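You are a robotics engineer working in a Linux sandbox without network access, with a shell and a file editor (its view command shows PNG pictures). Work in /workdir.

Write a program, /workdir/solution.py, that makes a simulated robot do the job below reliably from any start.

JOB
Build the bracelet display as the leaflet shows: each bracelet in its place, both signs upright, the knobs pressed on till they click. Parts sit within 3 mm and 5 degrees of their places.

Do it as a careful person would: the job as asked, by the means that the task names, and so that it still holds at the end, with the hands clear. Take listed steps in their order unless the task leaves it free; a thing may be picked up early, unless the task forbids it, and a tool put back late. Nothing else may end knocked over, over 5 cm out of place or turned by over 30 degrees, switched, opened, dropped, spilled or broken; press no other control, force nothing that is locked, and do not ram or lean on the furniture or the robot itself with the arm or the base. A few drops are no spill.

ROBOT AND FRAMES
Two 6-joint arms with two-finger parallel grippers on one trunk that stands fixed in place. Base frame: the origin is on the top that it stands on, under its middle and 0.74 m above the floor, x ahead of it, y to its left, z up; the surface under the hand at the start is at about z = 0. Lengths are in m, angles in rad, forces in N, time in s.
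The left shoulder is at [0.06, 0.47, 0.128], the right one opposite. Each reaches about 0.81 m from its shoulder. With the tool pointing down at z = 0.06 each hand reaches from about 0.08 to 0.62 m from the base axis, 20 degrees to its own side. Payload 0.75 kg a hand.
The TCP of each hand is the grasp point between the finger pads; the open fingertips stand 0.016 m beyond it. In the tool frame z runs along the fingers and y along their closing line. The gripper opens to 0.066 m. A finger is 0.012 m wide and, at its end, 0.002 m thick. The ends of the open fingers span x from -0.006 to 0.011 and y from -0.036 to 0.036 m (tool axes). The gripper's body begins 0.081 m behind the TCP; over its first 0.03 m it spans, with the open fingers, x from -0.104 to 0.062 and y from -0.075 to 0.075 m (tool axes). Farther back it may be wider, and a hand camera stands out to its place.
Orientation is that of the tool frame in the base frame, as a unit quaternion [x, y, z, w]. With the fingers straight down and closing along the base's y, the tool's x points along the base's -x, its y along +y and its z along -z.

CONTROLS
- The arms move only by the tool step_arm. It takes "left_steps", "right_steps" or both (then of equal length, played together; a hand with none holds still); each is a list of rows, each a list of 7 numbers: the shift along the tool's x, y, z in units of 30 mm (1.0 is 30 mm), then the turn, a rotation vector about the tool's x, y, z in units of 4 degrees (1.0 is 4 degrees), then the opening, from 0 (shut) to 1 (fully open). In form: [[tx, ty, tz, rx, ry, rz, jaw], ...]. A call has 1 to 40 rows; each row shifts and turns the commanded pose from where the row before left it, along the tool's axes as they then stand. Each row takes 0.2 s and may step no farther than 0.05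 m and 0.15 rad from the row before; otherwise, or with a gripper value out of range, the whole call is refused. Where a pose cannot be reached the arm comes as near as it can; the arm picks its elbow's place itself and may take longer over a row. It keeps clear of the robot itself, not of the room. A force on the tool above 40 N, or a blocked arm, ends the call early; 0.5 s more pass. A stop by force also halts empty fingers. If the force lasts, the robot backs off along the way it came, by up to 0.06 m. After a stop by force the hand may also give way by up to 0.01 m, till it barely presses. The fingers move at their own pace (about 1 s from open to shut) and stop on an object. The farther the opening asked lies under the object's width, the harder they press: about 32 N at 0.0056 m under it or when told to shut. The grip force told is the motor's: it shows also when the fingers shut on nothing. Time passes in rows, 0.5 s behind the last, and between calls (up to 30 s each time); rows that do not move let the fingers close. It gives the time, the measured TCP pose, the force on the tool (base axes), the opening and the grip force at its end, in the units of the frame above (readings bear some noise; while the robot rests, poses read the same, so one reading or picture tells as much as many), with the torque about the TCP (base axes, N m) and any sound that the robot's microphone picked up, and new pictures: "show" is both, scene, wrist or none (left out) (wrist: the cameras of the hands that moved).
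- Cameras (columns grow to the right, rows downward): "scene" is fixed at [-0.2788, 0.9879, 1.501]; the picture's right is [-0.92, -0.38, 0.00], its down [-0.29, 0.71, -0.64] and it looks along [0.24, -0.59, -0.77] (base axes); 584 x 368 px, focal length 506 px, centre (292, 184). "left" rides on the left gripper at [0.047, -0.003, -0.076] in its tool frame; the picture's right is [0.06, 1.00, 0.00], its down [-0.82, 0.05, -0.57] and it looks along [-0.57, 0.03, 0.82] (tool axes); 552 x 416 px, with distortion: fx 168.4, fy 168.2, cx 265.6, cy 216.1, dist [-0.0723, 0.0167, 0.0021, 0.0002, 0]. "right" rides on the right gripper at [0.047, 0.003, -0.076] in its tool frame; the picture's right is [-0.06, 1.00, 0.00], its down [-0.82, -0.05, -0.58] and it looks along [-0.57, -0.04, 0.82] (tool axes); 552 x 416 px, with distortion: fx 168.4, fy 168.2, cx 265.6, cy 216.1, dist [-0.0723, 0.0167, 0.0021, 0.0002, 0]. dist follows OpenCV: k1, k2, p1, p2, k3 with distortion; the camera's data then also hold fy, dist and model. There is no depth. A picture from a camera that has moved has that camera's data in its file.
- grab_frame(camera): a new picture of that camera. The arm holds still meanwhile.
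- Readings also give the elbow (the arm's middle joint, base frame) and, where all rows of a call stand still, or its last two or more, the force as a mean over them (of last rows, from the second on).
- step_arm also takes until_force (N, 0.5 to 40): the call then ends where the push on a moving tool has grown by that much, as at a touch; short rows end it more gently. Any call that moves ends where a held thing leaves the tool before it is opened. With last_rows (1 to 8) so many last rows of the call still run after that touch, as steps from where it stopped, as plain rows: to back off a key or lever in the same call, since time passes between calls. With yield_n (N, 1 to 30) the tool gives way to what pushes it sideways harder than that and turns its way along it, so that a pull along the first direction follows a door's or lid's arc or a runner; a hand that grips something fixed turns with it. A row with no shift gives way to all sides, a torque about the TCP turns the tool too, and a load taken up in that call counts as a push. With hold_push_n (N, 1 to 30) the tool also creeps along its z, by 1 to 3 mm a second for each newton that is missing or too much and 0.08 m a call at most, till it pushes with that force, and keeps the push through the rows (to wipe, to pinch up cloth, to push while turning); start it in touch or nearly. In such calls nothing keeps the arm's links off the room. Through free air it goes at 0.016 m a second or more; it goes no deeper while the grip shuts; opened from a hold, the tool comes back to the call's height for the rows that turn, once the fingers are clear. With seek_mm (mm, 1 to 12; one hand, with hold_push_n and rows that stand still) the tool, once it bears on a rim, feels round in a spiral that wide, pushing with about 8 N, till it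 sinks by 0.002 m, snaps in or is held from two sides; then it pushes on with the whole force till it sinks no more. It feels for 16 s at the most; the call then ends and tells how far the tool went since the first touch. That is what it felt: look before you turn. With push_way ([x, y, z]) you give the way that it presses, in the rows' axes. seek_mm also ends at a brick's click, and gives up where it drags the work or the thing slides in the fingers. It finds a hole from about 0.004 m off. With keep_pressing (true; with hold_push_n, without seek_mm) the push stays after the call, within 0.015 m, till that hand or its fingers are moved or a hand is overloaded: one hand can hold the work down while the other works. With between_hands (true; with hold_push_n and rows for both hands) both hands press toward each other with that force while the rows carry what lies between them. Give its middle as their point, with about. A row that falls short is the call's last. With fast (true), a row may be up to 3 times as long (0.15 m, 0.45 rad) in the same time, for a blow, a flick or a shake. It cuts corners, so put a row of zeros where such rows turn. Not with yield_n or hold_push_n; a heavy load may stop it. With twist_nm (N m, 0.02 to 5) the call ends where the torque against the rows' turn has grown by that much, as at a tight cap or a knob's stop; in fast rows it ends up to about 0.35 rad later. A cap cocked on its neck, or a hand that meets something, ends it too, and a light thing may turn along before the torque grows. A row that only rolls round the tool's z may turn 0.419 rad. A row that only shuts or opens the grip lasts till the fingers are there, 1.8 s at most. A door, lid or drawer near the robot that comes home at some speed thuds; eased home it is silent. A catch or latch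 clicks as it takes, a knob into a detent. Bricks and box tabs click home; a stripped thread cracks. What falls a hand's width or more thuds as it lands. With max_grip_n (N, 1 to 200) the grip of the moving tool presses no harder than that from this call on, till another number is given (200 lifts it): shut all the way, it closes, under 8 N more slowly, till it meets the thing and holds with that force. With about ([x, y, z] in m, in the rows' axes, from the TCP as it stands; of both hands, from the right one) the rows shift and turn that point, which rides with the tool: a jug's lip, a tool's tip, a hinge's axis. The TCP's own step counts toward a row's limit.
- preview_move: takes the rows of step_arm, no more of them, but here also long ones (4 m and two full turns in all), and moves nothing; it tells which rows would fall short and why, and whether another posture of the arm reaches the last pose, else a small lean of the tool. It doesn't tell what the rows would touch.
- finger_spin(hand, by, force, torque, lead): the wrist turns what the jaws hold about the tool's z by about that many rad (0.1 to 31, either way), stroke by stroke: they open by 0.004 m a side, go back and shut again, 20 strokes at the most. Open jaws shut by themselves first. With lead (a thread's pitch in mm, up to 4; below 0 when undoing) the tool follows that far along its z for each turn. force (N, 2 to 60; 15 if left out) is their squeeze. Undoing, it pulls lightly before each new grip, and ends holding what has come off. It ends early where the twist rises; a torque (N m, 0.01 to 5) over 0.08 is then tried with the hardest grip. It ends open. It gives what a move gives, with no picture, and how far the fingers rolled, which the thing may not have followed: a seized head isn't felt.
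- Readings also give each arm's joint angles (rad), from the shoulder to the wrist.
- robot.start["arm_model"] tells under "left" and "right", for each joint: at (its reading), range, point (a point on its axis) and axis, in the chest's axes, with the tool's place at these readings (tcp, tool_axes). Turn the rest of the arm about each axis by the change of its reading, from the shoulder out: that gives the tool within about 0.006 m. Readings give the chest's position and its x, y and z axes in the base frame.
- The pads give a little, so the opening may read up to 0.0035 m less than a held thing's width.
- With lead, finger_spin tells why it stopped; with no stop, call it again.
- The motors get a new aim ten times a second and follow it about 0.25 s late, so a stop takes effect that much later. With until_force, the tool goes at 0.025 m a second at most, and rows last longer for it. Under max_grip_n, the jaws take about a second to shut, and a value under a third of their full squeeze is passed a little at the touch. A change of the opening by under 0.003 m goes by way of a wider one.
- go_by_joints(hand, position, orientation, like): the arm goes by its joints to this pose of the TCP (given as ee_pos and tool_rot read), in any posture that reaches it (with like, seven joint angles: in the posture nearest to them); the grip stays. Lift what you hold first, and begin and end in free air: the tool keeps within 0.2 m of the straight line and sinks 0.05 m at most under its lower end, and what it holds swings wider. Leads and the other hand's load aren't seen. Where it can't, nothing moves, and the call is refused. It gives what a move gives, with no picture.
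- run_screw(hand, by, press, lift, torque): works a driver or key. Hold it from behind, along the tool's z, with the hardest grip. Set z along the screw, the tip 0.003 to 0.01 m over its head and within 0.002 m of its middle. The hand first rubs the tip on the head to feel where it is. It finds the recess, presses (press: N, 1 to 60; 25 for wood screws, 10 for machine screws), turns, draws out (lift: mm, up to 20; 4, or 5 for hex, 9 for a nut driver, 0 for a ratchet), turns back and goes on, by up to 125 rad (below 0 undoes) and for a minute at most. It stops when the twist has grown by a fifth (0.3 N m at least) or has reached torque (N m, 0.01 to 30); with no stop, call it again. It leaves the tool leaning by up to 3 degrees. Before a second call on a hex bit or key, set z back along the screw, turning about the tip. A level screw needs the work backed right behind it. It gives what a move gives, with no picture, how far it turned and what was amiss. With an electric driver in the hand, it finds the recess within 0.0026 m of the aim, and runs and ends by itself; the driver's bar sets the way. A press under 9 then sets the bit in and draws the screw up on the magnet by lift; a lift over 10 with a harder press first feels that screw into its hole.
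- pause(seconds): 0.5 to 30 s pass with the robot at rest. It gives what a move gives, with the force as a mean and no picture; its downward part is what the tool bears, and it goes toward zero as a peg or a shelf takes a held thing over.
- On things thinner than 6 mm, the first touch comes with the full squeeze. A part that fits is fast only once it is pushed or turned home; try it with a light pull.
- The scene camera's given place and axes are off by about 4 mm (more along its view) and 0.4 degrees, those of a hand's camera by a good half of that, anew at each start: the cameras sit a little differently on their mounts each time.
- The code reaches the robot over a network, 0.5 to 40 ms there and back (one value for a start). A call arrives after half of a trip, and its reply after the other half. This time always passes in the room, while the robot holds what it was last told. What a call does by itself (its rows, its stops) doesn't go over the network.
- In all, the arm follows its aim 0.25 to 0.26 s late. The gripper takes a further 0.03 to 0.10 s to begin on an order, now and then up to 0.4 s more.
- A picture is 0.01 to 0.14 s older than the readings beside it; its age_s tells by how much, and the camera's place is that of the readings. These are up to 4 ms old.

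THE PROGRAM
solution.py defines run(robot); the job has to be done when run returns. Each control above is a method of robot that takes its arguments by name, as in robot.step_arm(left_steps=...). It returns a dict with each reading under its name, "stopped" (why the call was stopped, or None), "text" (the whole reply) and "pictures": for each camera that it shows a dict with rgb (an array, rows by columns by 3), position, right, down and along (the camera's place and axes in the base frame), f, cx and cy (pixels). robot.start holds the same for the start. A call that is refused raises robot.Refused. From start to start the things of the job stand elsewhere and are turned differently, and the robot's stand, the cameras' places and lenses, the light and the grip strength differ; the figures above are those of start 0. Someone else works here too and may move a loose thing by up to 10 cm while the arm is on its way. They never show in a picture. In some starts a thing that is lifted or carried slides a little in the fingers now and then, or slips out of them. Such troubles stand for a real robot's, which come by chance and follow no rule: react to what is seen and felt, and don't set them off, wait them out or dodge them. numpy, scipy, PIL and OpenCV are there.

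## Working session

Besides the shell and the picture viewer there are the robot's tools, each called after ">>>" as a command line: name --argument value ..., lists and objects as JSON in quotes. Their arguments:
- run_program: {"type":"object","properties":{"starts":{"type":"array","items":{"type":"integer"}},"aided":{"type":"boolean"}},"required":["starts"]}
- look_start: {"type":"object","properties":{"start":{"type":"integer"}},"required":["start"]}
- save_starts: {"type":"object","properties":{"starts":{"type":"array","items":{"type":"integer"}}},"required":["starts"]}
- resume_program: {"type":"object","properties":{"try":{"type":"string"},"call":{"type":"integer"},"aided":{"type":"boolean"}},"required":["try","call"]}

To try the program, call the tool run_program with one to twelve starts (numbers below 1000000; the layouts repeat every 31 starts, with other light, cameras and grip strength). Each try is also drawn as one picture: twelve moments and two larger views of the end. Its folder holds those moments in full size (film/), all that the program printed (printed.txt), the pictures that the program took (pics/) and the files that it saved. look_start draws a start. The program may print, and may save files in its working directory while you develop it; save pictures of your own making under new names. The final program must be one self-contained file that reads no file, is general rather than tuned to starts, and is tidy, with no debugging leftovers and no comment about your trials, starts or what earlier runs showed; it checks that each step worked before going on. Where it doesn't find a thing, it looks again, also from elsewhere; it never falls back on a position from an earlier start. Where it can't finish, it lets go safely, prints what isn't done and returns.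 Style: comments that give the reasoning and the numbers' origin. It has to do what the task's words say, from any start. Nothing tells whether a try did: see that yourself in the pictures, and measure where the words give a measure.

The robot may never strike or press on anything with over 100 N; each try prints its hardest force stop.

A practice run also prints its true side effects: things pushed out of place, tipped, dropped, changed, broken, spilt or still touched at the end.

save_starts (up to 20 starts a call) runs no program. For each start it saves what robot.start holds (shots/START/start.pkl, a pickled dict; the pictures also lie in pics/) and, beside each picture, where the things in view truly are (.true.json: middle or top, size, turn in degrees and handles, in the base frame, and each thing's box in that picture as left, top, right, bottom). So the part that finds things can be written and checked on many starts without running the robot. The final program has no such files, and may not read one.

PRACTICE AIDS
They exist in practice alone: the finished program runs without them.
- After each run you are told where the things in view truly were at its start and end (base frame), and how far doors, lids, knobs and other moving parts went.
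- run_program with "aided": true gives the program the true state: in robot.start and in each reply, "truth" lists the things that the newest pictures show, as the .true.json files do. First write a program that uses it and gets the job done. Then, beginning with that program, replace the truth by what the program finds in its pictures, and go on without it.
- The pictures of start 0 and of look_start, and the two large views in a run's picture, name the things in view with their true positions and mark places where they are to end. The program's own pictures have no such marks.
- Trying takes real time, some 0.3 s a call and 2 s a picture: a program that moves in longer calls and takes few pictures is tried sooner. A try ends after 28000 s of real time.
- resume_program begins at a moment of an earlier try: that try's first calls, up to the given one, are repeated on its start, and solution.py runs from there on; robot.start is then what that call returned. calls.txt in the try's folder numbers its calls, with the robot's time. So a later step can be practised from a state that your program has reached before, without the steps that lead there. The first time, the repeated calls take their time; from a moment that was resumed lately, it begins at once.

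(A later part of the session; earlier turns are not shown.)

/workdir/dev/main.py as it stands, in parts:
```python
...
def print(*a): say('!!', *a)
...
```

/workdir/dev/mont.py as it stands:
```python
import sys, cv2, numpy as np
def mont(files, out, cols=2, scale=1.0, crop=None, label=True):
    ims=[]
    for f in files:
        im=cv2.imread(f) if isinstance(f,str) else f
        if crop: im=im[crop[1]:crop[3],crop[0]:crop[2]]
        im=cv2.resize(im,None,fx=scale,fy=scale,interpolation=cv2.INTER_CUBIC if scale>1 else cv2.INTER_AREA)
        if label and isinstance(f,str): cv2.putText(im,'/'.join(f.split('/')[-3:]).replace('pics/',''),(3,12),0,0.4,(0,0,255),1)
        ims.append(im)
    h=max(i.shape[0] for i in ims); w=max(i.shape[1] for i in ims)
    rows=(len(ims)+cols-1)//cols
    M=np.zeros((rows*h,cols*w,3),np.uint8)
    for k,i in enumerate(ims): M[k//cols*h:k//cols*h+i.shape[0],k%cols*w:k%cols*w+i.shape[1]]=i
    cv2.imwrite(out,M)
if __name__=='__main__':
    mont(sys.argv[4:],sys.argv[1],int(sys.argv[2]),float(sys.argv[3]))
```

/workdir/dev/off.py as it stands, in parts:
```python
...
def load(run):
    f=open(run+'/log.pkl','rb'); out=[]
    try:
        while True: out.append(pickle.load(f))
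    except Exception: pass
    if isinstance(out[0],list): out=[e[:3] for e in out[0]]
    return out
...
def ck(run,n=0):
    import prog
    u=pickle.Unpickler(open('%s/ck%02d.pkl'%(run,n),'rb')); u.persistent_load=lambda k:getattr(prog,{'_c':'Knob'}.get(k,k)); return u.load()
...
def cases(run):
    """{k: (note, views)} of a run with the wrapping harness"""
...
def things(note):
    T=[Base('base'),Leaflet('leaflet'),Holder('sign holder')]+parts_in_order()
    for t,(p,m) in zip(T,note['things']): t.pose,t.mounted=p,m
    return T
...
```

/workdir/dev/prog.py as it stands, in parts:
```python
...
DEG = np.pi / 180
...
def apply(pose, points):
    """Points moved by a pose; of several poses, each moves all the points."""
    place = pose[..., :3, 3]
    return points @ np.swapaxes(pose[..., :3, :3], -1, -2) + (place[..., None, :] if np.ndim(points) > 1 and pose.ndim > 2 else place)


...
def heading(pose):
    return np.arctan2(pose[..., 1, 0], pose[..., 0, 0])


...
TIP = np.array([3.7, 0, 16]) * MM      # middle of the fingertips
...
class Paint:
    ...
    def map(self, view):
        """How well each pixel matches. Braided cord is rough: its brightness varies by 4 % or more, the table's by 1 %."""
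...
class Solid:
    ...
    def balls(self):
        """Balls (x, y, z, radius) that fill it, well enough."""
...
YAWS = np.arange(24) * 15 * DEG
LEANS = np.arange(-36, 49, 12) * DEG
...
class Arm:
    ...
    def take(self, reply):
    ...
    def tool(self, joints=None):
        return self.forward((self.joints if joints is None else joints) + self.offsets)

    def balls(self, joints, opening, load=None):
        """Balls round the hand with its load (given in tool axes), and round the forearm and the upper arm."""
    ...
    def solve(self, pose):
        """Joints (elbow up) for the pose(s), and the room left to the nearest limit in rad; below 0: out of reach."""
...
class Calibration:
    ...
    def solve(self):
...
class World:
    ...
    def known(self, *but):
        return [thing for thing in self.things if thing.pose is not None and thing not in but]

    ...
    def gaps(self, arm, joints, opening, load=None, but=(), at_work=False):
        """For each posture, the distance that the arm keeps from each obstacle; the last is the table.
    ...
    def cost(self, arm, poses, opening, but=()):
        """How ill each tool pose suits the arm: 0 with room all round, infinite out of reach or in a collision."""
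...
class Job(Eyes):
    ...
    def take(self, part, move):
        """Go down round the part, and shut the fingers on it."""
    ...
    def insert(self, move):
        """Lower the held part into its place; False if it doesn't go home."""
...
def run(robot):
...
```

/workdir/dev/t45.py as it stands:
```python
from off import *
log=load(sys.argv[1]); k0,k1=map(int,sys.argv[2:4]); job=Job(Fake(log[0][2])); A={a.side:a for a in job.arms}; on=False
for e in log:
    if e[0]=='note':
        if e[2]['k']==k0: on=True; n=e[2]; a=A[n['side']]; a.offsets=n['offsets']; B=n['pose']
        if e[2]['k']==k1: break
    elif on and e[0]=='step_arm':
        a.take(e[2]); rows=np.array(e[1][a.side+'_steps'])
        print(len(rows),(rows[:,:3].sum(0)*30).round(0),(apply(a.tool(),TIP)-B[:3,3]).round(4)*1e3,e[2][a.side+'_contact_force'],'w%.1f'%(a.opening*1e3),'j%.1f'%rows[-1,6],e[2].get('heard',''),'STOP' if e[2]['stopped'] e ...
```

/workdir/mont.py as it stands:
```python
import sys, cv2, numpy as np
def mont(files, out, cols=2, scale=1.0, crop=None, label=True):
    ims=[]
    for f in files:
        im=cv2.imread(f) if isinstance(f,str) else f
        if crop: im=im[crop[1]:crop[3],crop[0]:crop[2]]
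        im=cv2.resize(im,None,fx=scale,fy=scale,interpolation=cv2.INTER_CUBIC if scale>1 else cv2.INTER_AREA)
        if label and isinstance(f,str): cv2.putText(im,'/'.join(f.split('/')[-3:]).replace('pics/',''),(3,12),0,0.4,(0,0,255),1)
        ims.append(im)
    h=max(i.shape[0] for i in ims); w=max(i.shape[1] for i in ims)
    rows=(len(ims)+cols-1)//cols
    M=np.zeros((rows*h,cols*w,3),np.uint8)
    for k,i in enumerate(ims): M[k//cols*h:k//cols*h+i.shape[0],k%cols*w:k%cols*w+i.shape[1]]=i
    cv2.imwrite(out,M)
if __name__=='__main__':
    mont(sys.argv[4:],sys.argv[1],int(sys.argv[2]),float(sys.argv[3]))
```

```bash
cd /workdir; python3 mont.py 2>/dev/null; python3 - <<'E'
import sys; sys.path.insert(0,'dev')
from off import *
ims=[cv2.imread(glob.glob('runs/028_start45/o%03d_*'%k)[0]) for k in (80,81,85)]
ims=[cv2.resize(i[:,-1104:],(552,416),interpolation=cv2.INTER_AREA) for i in ims]
f=sorted(glob.glob('runs/028_start45/film/*'))[-1]; ims.append(cv2.resize(cv2.imread(f),(552,416)))
mont(ims,'tmp/a.png',2,1)
E
sed -n "/CHECKPOINT 7 /,/CHECKPOINT 8 /p" runs/028_start40/out.txt | cut -c1-170 | grep -v -e held# -e base# | head -40
```

```text
CHECKPOINT 7 call 369 t 448.3 cpu 50
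grey c369 r g1 y240 l-36 $4.5 relay[100.0 -200.0]
 look#64 1.00 [-0.4 0.1 0.0][0.0 0.0 -2.9] T[1.8 -0.5 2.0]y2
 last#65 1.00 [-0.3 0.5 0.0][0.0 0.0 -1.1]
 settle [-0.4 0.1 3.1]
!! grey bracelet: stopped in row 1 (right hand): the force on the tool passed its limit at 41 N (the readings are from after the stop); the commanded pose is now the meas
grey c393 r g2 y300 l-36 $4.8 relay[100.0 -200.0]
 look#66 1.00 [5.0 -4.8 0.0][0.0 0.0 15.5] T[1.6 -0.4 2.0]y2
grey c399 r g1 y225 l-36 $4.1 relay[100.0 -200.0]
 look#67 1.00 [-0.4 0.3 0.0][0.0 0.0 -0.1] T[1.9 -0.6 2.0]y2
 last#68 1.00 [-0.5 0.6 0.0][0.0 0.0 -1.2]
!! grey bracelet: stopped in row 1 (right hand): the force on the tool passed its limit at 40 N (the readings are from after the stop); the commanded pose is now the meas
grey c414 r g1 y210 l-36 $4.3 relay[100.0 -200.0]
 look#69 1.00 [0.5 -0.2 0.0][0.0 0.0 0.3] T[1.4 0.6 2.0]y2
 last#70 0.96 [-1.3 1.6 0.0][0.0 0.0 -1.5]
!! grey bracelet: stopped in row 1 (right hand): the force on the tool passed its limit at 40 N (the readings are from after the stop); the commanded pose is now the meas
grey c431 r g2 y240 l-36 $4.3 relay[100.0 -200.0]
 look#71 1.00 [0.2 0.1 0.0][0.0 0.0 -0.1] T[1.2 0.5 2.0]y2
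 last#72 0.85 [-0.4 0.3 0.0][0.0 0.0 0.0]
 settle [-1.0 0.2 2.3]
!! grey bracelet: stopped in row 1 (right hand): the force on the tool passed its limit at 41 N (the readings are from after the stop); the commanded pose is now the meas
grey c458 r g1 y225 l-24 $4.6 relay[100.0 -200.0]
 look#73 1.00 [6.4 1.1 0.0][0.0 0.0 -13.6] T[2.2 0.0 1.9]y1
grey c464 r g1 y240 l-24 $3.6 relay[100.0 -200.0]
 look#74 1.00 [-0.2 -0.0 0.0][0.0 0.0 -0.2] T[2.4 0.1 1.9]y1
 last#75 1.00 [-0.0 0.2 0.0][0.0 0.0 -0.3]
 release [-0.1 0.1 1.1]
grey c490 r g0 y195 l0 $0.4 
 look#79 1.00 [6.1 1.4 0.0][0.0 0.0 10.0] T[0.6 0.5 1.7]y1
 last#80 1.00 [-0.3 0.0 0.0][0.0 0.0 1.0]
 release [-0.3 0.3 2.6]
 look#87 1.00 [-0.2 -0.5 0.0][0.0 0.0 0.0] T[0.2 1.7 -0.2]y1
CHECKPOINT 8 call 529 t 709.8 cpu 164
```

View /workdir/tmp/a.png

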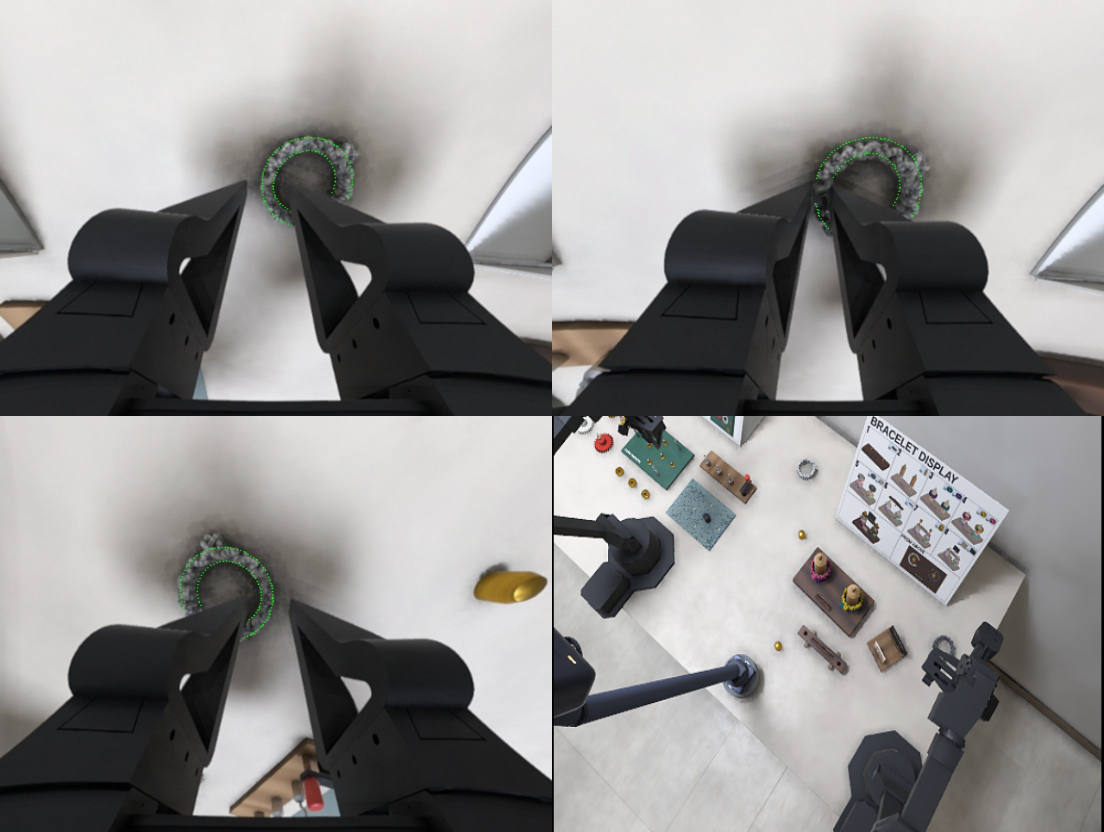

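```bash
cd /workdir; python3 dev/t45.py runs/028_start40 68 69 2>&1 | cut -c1-200 | head -14; cat src/30_arm.py | sed -n 1,204p
```

```text
4 [-12.  -2.  17.] [ 9.3 25.8  8.3] [1.8, -2.7, 39.5] w26.8 j0.4  
1 [-1. -1.  2.] [ 9.  25.7  8.8] [-0.2, -2.5, 5.2] w26.5 j0.4  STOP
1 [0. 0. 0.] [ 9.  25.7  8.8] [1.1, -0.9, 6.8] w26.5 j0.4  
3 [ 19.   5. -34.] [10.9 26.1 40.9] [-1.0, -0.4, -7.5] w26.4 j0.4  
3 [ 18.   4. -27.] [11.1 26.2 73. ] [-1.0, 0.0, -7.7] w26.4 j0.4  
3 [ 19.   3. -26.] [ 11.7  26.2 106. ] [0.3, -0.3, -7.8] w26.4 j0.4  
3 [ 19.   3. -27.] [ 11.1  25.7 139.5] [0.3, 0.0, -7.1] w26.4 j0.4  
1 [0. 0. 0.] [ 12.8  25.9 142.2] [3.9, 0.0, -2.0] w26.4 j0.4  
7 [-20. -20.   9.] [ 37.8   3.6 122.3] [8.7, -0.1, 3.1] w26.4 j0.4  
8 [-11.  -2.  88.] [16.  22.8 40.5] [-8.8, 2.7, -0.4] w26.4 j0.4  


# ------------------------------------------------------------------ an arm

class Interrupted(Exception):
    """A step can't go on as it was planned."""


class Arm:
    """Kinematics and motion. Joint angles are as the motors read them; poses are the true ones."""

    JOINTS = [0, 1, 3, 4, 5, 6]      # the third of the seven listed joints does not move
    COUNT = 0.0015                   # rad: one step of an encoder
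    GIVE = np.array([4, 3.5, 3.5, 14, 14, 14]) / 1000      # rad per N m, from how far the joints sag under the arm's weight

    def __init__(self, robot, side):
        self.robot, self.side = robot, side
        start = robot.start
        model = start["arm_model"][side]
        points = np.array(model["point"])
        self.shoulder = points[1] + start["chest position"]
        upper = points[3] - points[1]
        self.upper, self.fore = np.linalg.norm(upper), np.linalg.norm(points[5] - points[3])
        self.hand = np.linalg.norm(model["tcp"] - points[5])
        self.sign = np.where([1, 0, 0, 1, 0, 1], np.sign(model["axis"][0][2]), 1.0)      # the left arm is mirrored
        waist = self.sign[0] * model["at"][0]
        self.crook = np.arctan2(upper[:2] @ [np.cos(waist), np.sin(waist)], upper[2]) - model["at"][1]
        self.limits = np.array(model["range"])[self.JOINTS]
        self.offsets = np.zeros(6)      # true angles less read ones; calibration finds them
        self.heard = []
        self.take(start)
        # The task's figures for the camera's mount; calibration refines it.
        self.given_mount = shift(47 * MM, 2.9 * MM * self.sign[0], -75.4 * MM)
        self.given_mount[:3, :3] = Rotation.from_matrix(np.array(
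            [[-0.06, -0.817, -0.5736], [0.9982, -0.049, -0.0348], [0, -0.5746, 0.8184]])
            * np.outer([1, self.sign[0], 1], [self.sign[0], 1, 1])).as_matrix()
        self.mount = self.given_mount
        self.aim = self.command = self.joints
        self.command_known = False
        self.way = np.ones(6)           # which way each joint was last driven; 0: it is to stay where it is
        self.learnt = np.zeros((2, 6))  # what the lag has beyond the usual, for each way
        self.jaw, self.parked = 1.0, False
        self.part = self.held = None    # what is in the fingers, and its pose in the tool's axes

    def take(self, reply):
        self.reply = reply
        joints = np.array(reply[self.side + "_joint angles"])[self.JOINTS]
        # The tool's pose is told more finely than the angles (0.1 mm against 1.5 mrad), so it is used to refine them.
        pose = shift(*reply[self.side + "_ee_pos"])
        pose[:3, :3] = Rotation.from_quat(reply[self.side + "_tool_rot"]).as_matrix()
        gaps = difference(self.forward(joints + 1e-6 * np.eye(7, 6, -1)), pose) / np.repeat([0.1 * MM, 0.7e-3], 3)
        slopes = (gaps[1:] - gaps[0]) / 1e-6
        self.joints = joints - np.linalg.solve(slopes @ slopes.T + np.eye(6) / 1.5e-3 ** 2, slopes @ gaps[0])
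        self.opening = reply[self.side + "_grip_width"]
        self.heard += [reply["heard"]] if "heard" in reply else []

    def forward(self, angles):
        q = np.moveaxis(angles * self.sign, -1, 0)
        return (shift(*self.shoulder) @ turn(2, q[0]) @ turn(1, q[1] + self.crook) @ shift(z=self.upper)
                @ turn(1, q[2] - self.crook) @ shift(z=self.fore)
                @ turn(2, q[3]) @ turn(1, q[4]) @ turn(2, q[5]) @ shift(z=self.hand))

    def tool(self, joints=None):
        return self.forward((self.joints if joints is None else joints) + self.offsets)

    def balls(self, joints, opening, load=None):
        """Balls round the hand with its load (given in tool axes), and round the forearm and the upper arm."""
        finger = FINGER_BALLS + [0, opening / 2, 0, 0]
        tool = self.tool(joints)
        hand = moved(tool, np.vstack([finger, finger * [1, -1, 1, 1], PALM_BALLS] + ([] if load is None else [load])))
        elbow = apply(shift(*self.shoulder) @ turn(2, self.sign[0] * joints[..., 0]) @ turn(1, joints[..., 1] + self.crook), self.upper * UP)
        wrist = apply(tool, -self.hand * UP)
        links = [np.insert(a + share * (b - a), 3, 0.04, -1) for a, b in ((wrist, elbow), (elbow, self.shoulder)) for share in (0.2, 0.4, 0.6, 0.8, 1)]
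        return hand, np.stack(links[:5], -2), np.stack(links[5:], -2)

    def solve(self, pose):
        """Joints (elbow up) for the pose(s), and the room left to the nearest limit in rad; below 0: out of reach."""
        wrist = pose[..., :3, 3] - self.hand * pose[..., :3, 2] - self.shoulder
        waist, radius = np.arctan2(wrist[..., 1], wrist[..., 0]), np.hypot(wrist[..., 0], wrist[..., 1])
        cosine = ((wrist ** 2).sum(-1) - self.upper ** 2 - self.fore ** 2) / (2 * self.upper * self.fore)
        bend = np.arccos(np.clip(cosine, -1, 1))
        rise = np.arctan2(radius, wrist[..., 2]) - np.arctan2(self.fore * np.sin(bend), self.upper + self.fore * np.cos(bend))
        rest = turn(1, -rise - bend) @ turn(2, -waist) @ pose
        joints = self.sign * np.stack([waist, rise - self.crook, bend + self.crook, np.arctan2(rest[..., 1, 2], rest[..., 0, 2]),
                                       np.arccos(np.clip(rest[..., 2, 2], -1, 1)), np.arctan2(rest[..., 2, 1], -rest[..., 2, 0])], -1)
        joints = joints - self.offsets
        room = np.minimum(joints - self.limits[:, 0], self.limits[:, 1] - joints).min(-1) - 0.06      # 0.06: the largest lag
        # A nearly straight elbow or wrist turns small moves into wide swings.
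        room = np.minimum(room, np.minimum((np.where(cosine < 1, bend, 1 - cosine) - 0.4) / 3, joints[..., 4] - 0.3))
        return joints, np.minimum(room, 1.9 - np.abs(joints[..., 3]))

    def raised(self, joints, height, inwards=0.0):
        """The posture with the tool that much higher; drawn in towards the shoulder as far as is asked, or needed."""
        tool = self.tool(joints)
        for back in np.arange(inwards, 0.2, 0.02):
            found, room = self.solve(shift(*(height * UP - back * unit(tool[:3, 3] - self.shoulder) * [1, 1, 0])) @ tool)
            if room > -0.05 and np.abs(found - joints).max() < 1.5:
                return found
        return joints

    def lag(self, joints, way):
        """How far a command has to lead the joints that are driven this way: sag and friction, as measured in free air."""
        radius = self.upper * np.sin(joints[1] + self.crook) + self.fore * np.sin(joints[1] + joints[2])
        sag = np.array([0, -49 * radius, -5, 0, 0, 0])
        friction = np.array([3, 11 + 17 * radius, 9, 3, 3, 3.5])
        return (sag + way * friction) / 1000 + (self.learnt * [1 + way, 1 - way]).sum(0) / 2

    def rows_to(self, command):
        """The rows that take the commanded pose to these joint angles."""
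        for count in itertools.count(int(np.abs(command - self.command).sum() / 0.3) + 1):
            poses = self.forward(np.linspace(self.command, command, count + 1))
            steps = inverse(poses[:-1]) @ poses[1:]
            shifts, turns = steps[:, :3, 3], Rotation.from_matrix(steps[:, :3, :3]).as_rotvec()
            if np.linalg.norm(shifts, axis=1).max() < 0.045 and np.linalg.norm(turns, axis=1).max() < 0.14:      # a row's limits
                break
        rows = np.c_[shifts / 0.03, turns / (4 * DEG), np.full(count, self.jaw)].tolist()
        self.command = command
        return rows

    def send(self, rows, **options):
        for first in range(0, len(rows), 40):
            last_part = first + 40 >= len(rows)
            self.take(self.robot.step_arm(**{self.side + "_steps": rows[first:first + 40]}, **(options if last_part else {})))
            if self.reply["stopped"] or "short" in self.reply["text"]:
                self.lose_command()
                raise Interrupted(self.reply["stopped"] or "a pose was not reached")

    def lose_command(self):
        """The robot has moved the commanded pose by itself: guess it, until anchor() sets it anew."""
        self.command = self.joints + (self.lag(self.joints, self.way) + self.lag(self.joints, -self.way)) / 2
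        self.command_known = False

    def anchor(self):
        """Rows are relative; go_by_joints is absolute, so it makes the commanded pose known. Free air only."""
        if not self.command_known:
            pose = self.forward(self.command)
            try:
                self.take(self.robot.go_by_joints(hand=self.side, position=pose[:3, 3].tolist(), like=np.insert(self.command, 2, 0).tolist(),
                                                  orientation=Rotation.from_matrix(pose[:3, :3]).as_quat().tolist()))
                self.command_known = not self.reply["stopped"]
            except self.robot.Refused:
                pass

    def follow(self, path, still=0, **options):
        """Drive through these joint angles, each joint led by its lag."""
        rows, last, self.aim = [], self.joints, path[-1]
        for joints in path:
            moving = np.abs(joints - last) > self.COUNT
            self.way = np.where(moving, np.sign(joints - last), self.way)
            last = np.where(moving, joints, last)
            rows += self.rows_to(joints + self.lag(joints, self.way))
        self.send(rows + [[0.0] * 6 + [float(self.jaw)]] * still, **options)

    def line(self, pose, step=0.02, start=None):
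        """Joints along the straight line to the pose."""
        start = self.tool() if start is None else start
        way = difference(pose, start)
        count = int(max(np.linalg.norm(way[:3]) / step, np.linalg.norm(way[3:]) / 0.12)) + 1
        joints, room = self.solve(np.array([nudged(start, way * k / count) for k in range(1, count + 1)]))
        if room.min() < -0.05 or np.abs(np.diff(joints, axis=0)).max(initial=0) > 1:
            raise Interrupted("a pose is out of reach")
        return joints

    def rise(self, height):
        """Straight up, as far as the arm reaches."""
        for step in np.diff(np.linspace(0, height, int(height / 0.04) + 2)):
            self.follow(np.linspace(self.joints, self.raised(self.joints, step), 4)[1:])

    def settle(self, pose, point=TIP):
        """Come to rest with this point of the tool within 0.5 mm of its place, and 1.5 mm of its height; gives the error left.

        What is left in free air is lag that wasn't allowed for, and is learnt; not so if the tool stays too high: that is a touch.
        """
        before, held_up = self.learnt.copy(), 0
        for _ in range(12):
            self.learnt = np.clip(self.learnt + 0.5 * np.array([self.way > 0, self.way < 0]) * (self.aim - self.joints), -0.015, 0.015)
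            error = apply(self.tool(), point) - apply(pose, point)
            held_up = held_up + 1 if error[2] > 1.5 * MM else 0
            off = np.hypot(*error[:2]) if abs(error[2]) < 1.5 * MM else np.inf
            if held_up == 5:
                self.learnt = before
            if held_up == 5 or off < 0.5 * MM:
                break
            aim = self.solve(pose)[0]
            if off < 3 * MM:      # the large joints stick, and then jump by 2 mm: they are relieved, and the wrist does the rest
                levers = (apply(self.tool(self.joints + 1e-6 * np.eye(6)[3:5]), point) - apply(self.tool(), point))[:, :2] / 1e-6
                aim[:5] = self.joints[:5] - np.r_[0, 0, 0, np.linalg.solve(levers.T, error[:2])]
                self.way = self.way * (np.abs(aim - self.joints) > self.COUNT)
            self.follow([aim])
        return error

    def press(self, pose, force):
        """Press straight down from this pose. A command that just lay lower would push outwards too, as the joints give unequally."""
        joints = self.solve(pose)[0]
        levers = (self.tool(joints) - self.tool(joints + 1e-6 * np.eye(6)))[:, 2, 3] / 1e-6
        self.way = np.where(np.abs(levers) > 0.02, np.sign(levers), self.way)
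        self.send(self.rows_to(joints + self.lag(joints, self.way) + self.GIVE * levers * force))

    def grip(self, opening, still=1, **options):
        self.jaw = np.clip(opening / FULL_OPENING, 0, 1)
        self.send([[0.0] * 6 + [float(self.jaw)]] * still, **options)

    def look(self):
        return View(self.robot.grab_frame(camera=self.side)["pictures"][self.side], self)
```

```bash
cd /workdir; ls runs/028_start40/film; python3 - <<'E'
import sys; sys.path.insert(0,'dev')
from off import *
ims=[cv2.imread(glob.glob('runs/028_start40/o%03d_*'%k)[0]) for k in (68,)]
ims=[cv2.resize(i[:,-1104:],(552,416),interpolation=cv2.INTER_AREA) for i in ims]
for f in sorted(glob.glob('runs/028_start40/film/*'))[6:9]: ims.append(cv2.resize(cv2.imread(f),(552,416)))
mont(ims,'tmp/a.png',2,1)
n,V=cases('runs/028_start40')[68]; T=things(n)
for t in T:
    if t.pose is not None: print(t.name,t.pose[:3,3]*1e3,end='; ')
print(V[0].tool, V[0].joints)
E
```

```text
00_0s.png
01_49s.png
02_78s.png
03_134s.png
04_167s.png
05_237s.png
06_292s.png
07_407s.png
08_530s.png
09_728s.png
10_856s.png
11_922s.png
base [353.39 -82.21  -0.02]; leaflet [ 533.07 -186.43    0.45]; sign holder [ 230.14 -262.18   -1.42]; display roll [367.88 -20.22  21.72]; display roll [ 367.16 -144.22   22.09]; purple bracelet [367.88 -20.22  21.72]; teal bracelet [ 367.16 -144.22   22.09]; pink bracelet [367.98 -20.17  39.72]; yellow bracelet [ 367.26 -144.17   40.09]; white bracelet [369.07 -20.93  57.22]; grey bracelet [ 193.76 -457.3     0.  ]; top bar [ 184.4  -123.36    6.54]; brass knob [418.16 238.05  -0.67]; brass knob [428.84 117.67  -0.65]; price sign [ 200.74 -256.34    8.65]; header sign [ 259.6  -267.98    8.5 ]; [[-0.78  0.3  -0.55  0.21]
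 [ 0.25  0.95  0.18 -0.43]
 [ 0.58  0.   -0.81  0.04]
 [ 0.    0.    0.    1.  ]] [-0.01  0.02  2.41  0.24  1.29  0.14]
```

View /workdir/tmp/a.png

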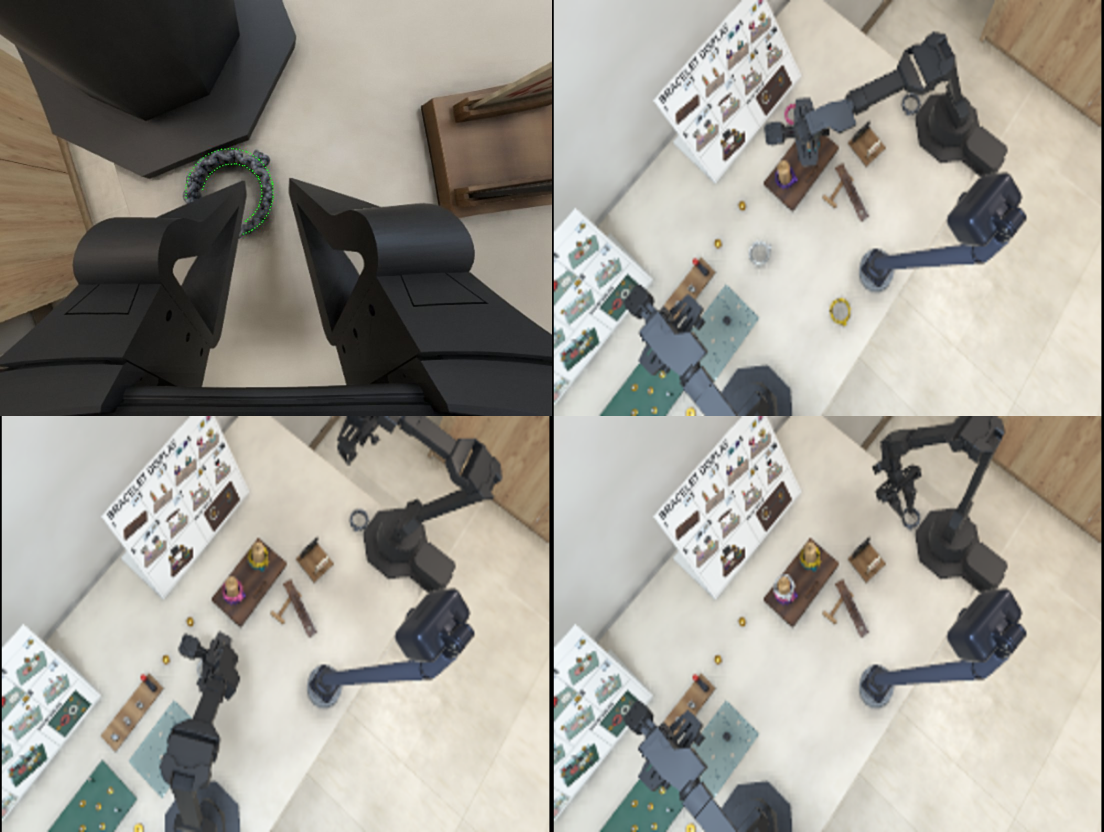

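```bash
cd /workdir; grep -h -E "^(grey|white|pink|teal|purple|yellow|brass|display|top|price|header) c" runs/02[0-8]*/out.txt | awk '{print $1,$4,$6}' | sort | uniq -c | awk '{printf "%s:%s%s%s ", $1,substr($2,1,3),$3,$4}'; echo; python3 - <<'E'
import sys; sys.path.insert(0,'dev')
from off import *
log=load('runs/028_start40'); job=ck('runs/028_start40',7); A=job.arms[0]; print(A.limits.T)
for i,e in enumerate(log):
    if e[0]=='step_arm' and e[2].get('stopped') and 'limit' in e[2]['stopped']:
        for f in (log[i-1],e):
            if f[0]!='step_arm': continue
            r=f[2]; A.take(r); h,fo,up=A.balls(A.joints,A.opening); T=A.tool()
            print(A.joints,apply(T,TIP)*1e3,'low %.0f'%((h[22:,2]-h[22:,3]).min()*1e3),np.array(r['right_contact_force']),'tq in tool',T[:3,:3].T@r['right_ft_torque'],'F',T[:3,:3].T@r['right_contact_force'])
E
```

```text
3:brag0l-12 36:brag0l-24 3:brag0l-36 37:disg0l24 4:disg0l36 25:greg0l0 2:greg1l-24 3:greg1l-36 2:greg2l-36 9:heag0l-12 4:heag0l0 2:heag0l24 3:ping0l-12 3:ping0l0 19:ping0l12 5:ping0l24 1:ping2l-12 8:prig0l-12 1:prig0l-24 2:prig0l-36 2:prig0l12 1:prig0l24 1:prig1l-12 3:prig1l-24 20:purg0l24 12:purg0l36 1:purg1l-24 1:purg2l-24 1:purg2l-36 5:teag0l0 22:teag0l24 10:teag0l36 1:topg0l-12 1:topg0l-24 11:topg0l0 1:topg0l12 2:whig0l-24 22:whig0l-36 27:whig0l12 21:whig0l24 9:whig1l-12 1:whig2l-12 3:yelg0l-12 17:yelg0l0 6:yelg0l12 6:yelg0l24 4:yelg0l36 
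[[-3.05 -1.82  0.03 -3.05 -1.83 -3.05]
 [ 3.05  1.22  3.11  3.05  2.2   3.05]]
[0.   0.08 2.43 0.26 1.22 0.14] [ 196.97 -426.86    7.11] low 19 [ 1.2 -5.4 37.3] tq in tool [ 0.63 -0.    0.24] F [ 19.62  -4.88 -31.83]
[0.   0.08 2.43 0.25 1.22 0.14] [ 195.68 -428.7     6.46] low 18 [ 0.   0.  -1.3] tq in tool [-0.04  0.02  0.02] F [-0.77  0.01  1.05]
[-0.01  0.08  2.41  0.24  1.23  0.13] [ 202.54 -430.87    8.28] low 21 [ 1.8 -2.7 39.5] tq in tool [0.71 0.11 0.18] F [ 21.04  -2.07 -33.52]
[-0.01  0.08  2.41  0.24  1.23  0.14] [ 202.23 -431.02    8.79] low 21 [-0.2 -2.5  5.2] tq in tool [ 0.07 -0.27  0.08] F [ 2.57 -2.47 -4.54]
[-0.14  0.07  2.43  0.32  1.21  0.21] [ 209.58 -434.58    8.5 ] low 21 [ 0.6 -2.9 34.4] tq in tool [0.63 0.1  0.17] F [ 18.44  -2.09 -29.11]
[-0.14  0.07  2.43  0.32  1.21  0.21] [ 209.36 -434.6     8.88] low 21 [ 3.4 -1.5  6.5] tq in tool [ 0.08 -0.29  0.1 ] F [ 0.83  0.55 -7.42]
[-0.08  0.09  2.42  0.03  1.24 -0.09] [ 192.49 -484.13    6.34] low 17 [ 4.1  1.4 38.9] tq in tool [-0.31  0.02 -0.5 ] F [ 19.83   1.7  -33.7 ]
[-0.07  0.09  2.42  0.05  1.24 -0.08] [ 192.34 -480.94    6.01] low 17 [ 1.4 -0.4  3.1] tq in tool [ 0.17 -0.19  0.03] F [ 0.7  -0.33 -3.34]
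```

```bash
cd /workdir; cat > dev/t69.py <<'E'
# vertical force at the end of the descent to each grasp
from off import *
import multiprocessing as mp
def one(run):
    log=[e for e in load(run) if e[0]!='refused']; job=ck(run,0); out=[]; arms={a.side:a for a in job.arms}; seen=None
    for i,e in enumerate(log):
        if e[0]!='note' or e[2]['what']!='held': continue
        n=e[2]; A=arms[n['side']]
        steps=[f for f in log[max(0,i-12):i] if f[0]=='step_arm' and n['side']+'_steps' in f[1]]
        if len(steps)<2 or steps[-1][1][n['side']+'_steps'][-1][6]!=0 or steps[-2][1][n['side']+'_steps'][-1][6]==0: continue
        r=steps[-2][2]; A.take(r); T=A.tool(); lean=np.arctan2(T[2,0],-T[2,2])/DEG
        out.append((n['thing'].split()[-1][:5],n['pose'][2,3]>.015,-lean,apply(T,TIP)[2]*1e3-n['pose'][2,3]*1e3,r[n['side']+'_contact_force'][2],np.linalg.norm((T[:3,3]-A.shoulder)[:2])*1e3,run[-2:],n['k']))
    return out
with mp.Pool(2) as P: R=sum(P.map(one,sys.argv[1:],1),[])
import collections; G=collections.defaultdict(list)
for r in R: G[r[0],bool(r[1]),int(round(r[2]/12)*12)].append(r)
for k in sorted(G): print(k,len(G[k]),'tip %.1f'%np.mean([r[3] for r in G[k]]),'Fz',' '.join('%.0f'%v for v in sorted(r[4] for r in G[k])[-14:]))
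print(*['%s l%.0f tip%.1f F%.0f r%.0f s%s#%d;'%(r[0],*r[2:]) for r in sorted(R,key=lambda r:-r[4])[:8]])
E
python3 dev/t69.py runs/028*
```

```text
('bar', False, -24) 1 tip 11.9 Fz 6
('bar', False, -12) 1 tip 11.6 Fz -2
('bar', False, 0) 4 tip 11.8 Fz -3 -2 -1 -0
('bar', False, 12) 2 tip 10.7 Fz -2 0
('brace', False, -24) 1 tip 2.7 Fz -5
('brace', False, -12) 4 tip 3.8 Fz -6 -4 -2 -1
('brace', False, 0) 16 tip 4.1 Fz -2 -2 -2 -2 -2 -1 -1 -1 -1 -0 0 0 1 5
('brace', False, 12) 16 tip 3.8 Fz -2 -2 -2 -1 -1 -1 -1 -0 0 0 0 0 1 1
('brace', False, 24) 26 tip 4.0 Fz -1 -1 -1 -1 -1 -1 -0 -0 -0 0 0 1 2 5
('brace', False, 36) 4 tip 4.1 Fz -4 -3 0 2
('brace', True, 0) 12 tip 4.2 Fz -4 -4 -3 -3 -2 -2 -2 -1 -1 -1 -1 1
('brace', True, 12) 10 tip 4.0 Fz -2 -2 -1 -1 -1 -1 0 2 5 5
('brace', True, 24) 5 tip 4.5 Fz -3 -2 -2 0 1
('brace', True, 36) 6 tip 3.2 Fz -4 -1 -1 -1 0 9
('knob', False, -36) 3 tip 4.1 Fz -0 3 6
('knob', False, -24) 21 tip 3.9 Fz -1 -1 -1 -1 -0 -0 0 2 2 4 4 4 7 8
('roll', False, 24) 19 tip 49.5 Fz -2 -2 -2 -2 -2 -1 -1 -0 -0 0 0 4 5 7
('roll', False, 36) 2 tip 49.2 Fz -2 -2
('sign', False, -36) 2 tip 19.7 Fz -3 -2
('sign', False, -12) 9 tip 26.5 Fz -5 -4 -3 -2 -1 -1 6 6 6
('sign', False, 0) 2 tip 30.7 Fz -4 -2
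('sign', False, 24) 1 tip 20.1 Fz 6
('sign', True, -12) 1 tip 31.9 Fz 5
('sign', True, 12) 1 tip 31.5 Fz -1
('sign', True, 24) 1 tip 35.0 Fz 6
brace l35 tip3.0 F9 r444 s39#40; knob l-24 tip3.9 F8 r344 s64#107; knob l-24 tip2.7 F7 r464 s44#104; roll l24 tip49.6 F7 r378 s46#3; knob l-36 tip5.1 F6 r602 s42#131; sign l-12 tip32.1 F6 r289 s40#118; sign l24 tip20.1 F6 r178 s98#142; sign l-12 tip19.8 F6 r259 s40#110;
```

```bash
cd /workdir
cat > dev/t70.py <<'E'
from off import *
job=ck('runs/028_start45',6); W=job.world; part=job.parts[6]; A=job.arms[1]; print(part.pose[:3,3],job.leaflet.pose[:3,3],heading(job.leaflet.pose)/DEG)
names=['trunk','foot','upper','guard']+sum([[t.name[:6]]*(2 if isinstance(t,Leaflet) else 1) for t in W.known(part)],[])
for gi,g in enumerate(part.grips):
    c=W.cost(A,part.pose@g.grasps,g.opening,[part])+g.dislike; o=np.argsort(c.ravel())[:3]
    for i in o:
        idx=np.unravel_index(i,c.shape)
        if c[idx]==np.inf: continue
        j,room=A.solve(part.pose@g.grasps[idx]); gp=W.gaps(A,j[None],g.opening,None,[part],True)[0]
        print(gi,YAWS[idx[0]]/DEG,LEANS[idx[1]]/DEG,'%.1f'%c[idx],'room %.2f'%room,gp*1e3)
P=W.clutter.data; near=P[np.linalg.norm(P[:,:2]-part.pose[:2,3],axis=1)<.16]; print(len(near))
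im=np.full((480,760,3),255,np.uint8); f=lambda p:(int(380-p[1]*700),int(470-p[0]*650))
for p in P[np.argsort(P[:,2])]: cv2.circle(im,f(p),3,(0,int(200-p[2]*3000),int(p[2]*4000)),-1)
for t in W.known():
    for s in t.solids: cv2.polylines(im,[cv2.convexHull(np.array([f(p) for p in apply(t.pose,s.hull)]))],1,(255,0,0))
cv2.imwrite('tmp/a.png',im)
E
python3 dev/t70.py
```

```text
[0.57 0.2  0.  ] [ 0.51 -0.27  0.  ] 0.8029896078565092
0 225.0 -12.0 6.0 room 0.17 [372.62 346.1  267.49 368.73  82.18   3.75 191.27 187.19 182.5  103.2  958.     3.91]
0 165.0 -12.0 6.0 room 0.17 [394.96 347.84 270.04 369.23 122.59   3.75 225.44 222.86 217.86 144.49 958.     3.91]
0 14.999999999999998 12.0 6.0 room 0.17 [383.79 394.45 305.47 392.67  93.96   3.75 211.95 209.17 204.14 134.78 958.     3.91]
1 165.0 -12.0 5.9 room 0.20 [382.72 331.97 262.69 355.26 108.76   3.75 200.45 199.21 193.64 123.79 958.     3.91]
1 150.0 -12.0 5.9 room 0.20 [389.5  349.17 279.6  356.27 113.33   3.75 215.72 213.64 208.42 132.93 958.     3.91]
1 45.0 12.0 6.0 room 0.19 [384.18 390.09 301.08 381.35 109.09   3.75 231.5  227.83 223.18 153.83 958.     3.91]
2 225.0 -12.0 5.9 room 0.20 [381.95 330.85 260.51 355.34 109.15   3.75 215.96 210.88 206.66 123.22 958.     3.91]
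2 239.99999999999997 -12.0 5.9 room 0.20 [375.61 347.25 276.44 356.03 100.91   3.75 184.07 181.15 176.32  98.38 958.     3.91]
2 345.0 12.0 6.0 room 0.19 [381.65 390.33 301.05 380.92  53.95   3.75 197.88 197.2  191.45 124.07 958.     3.91]
0
```

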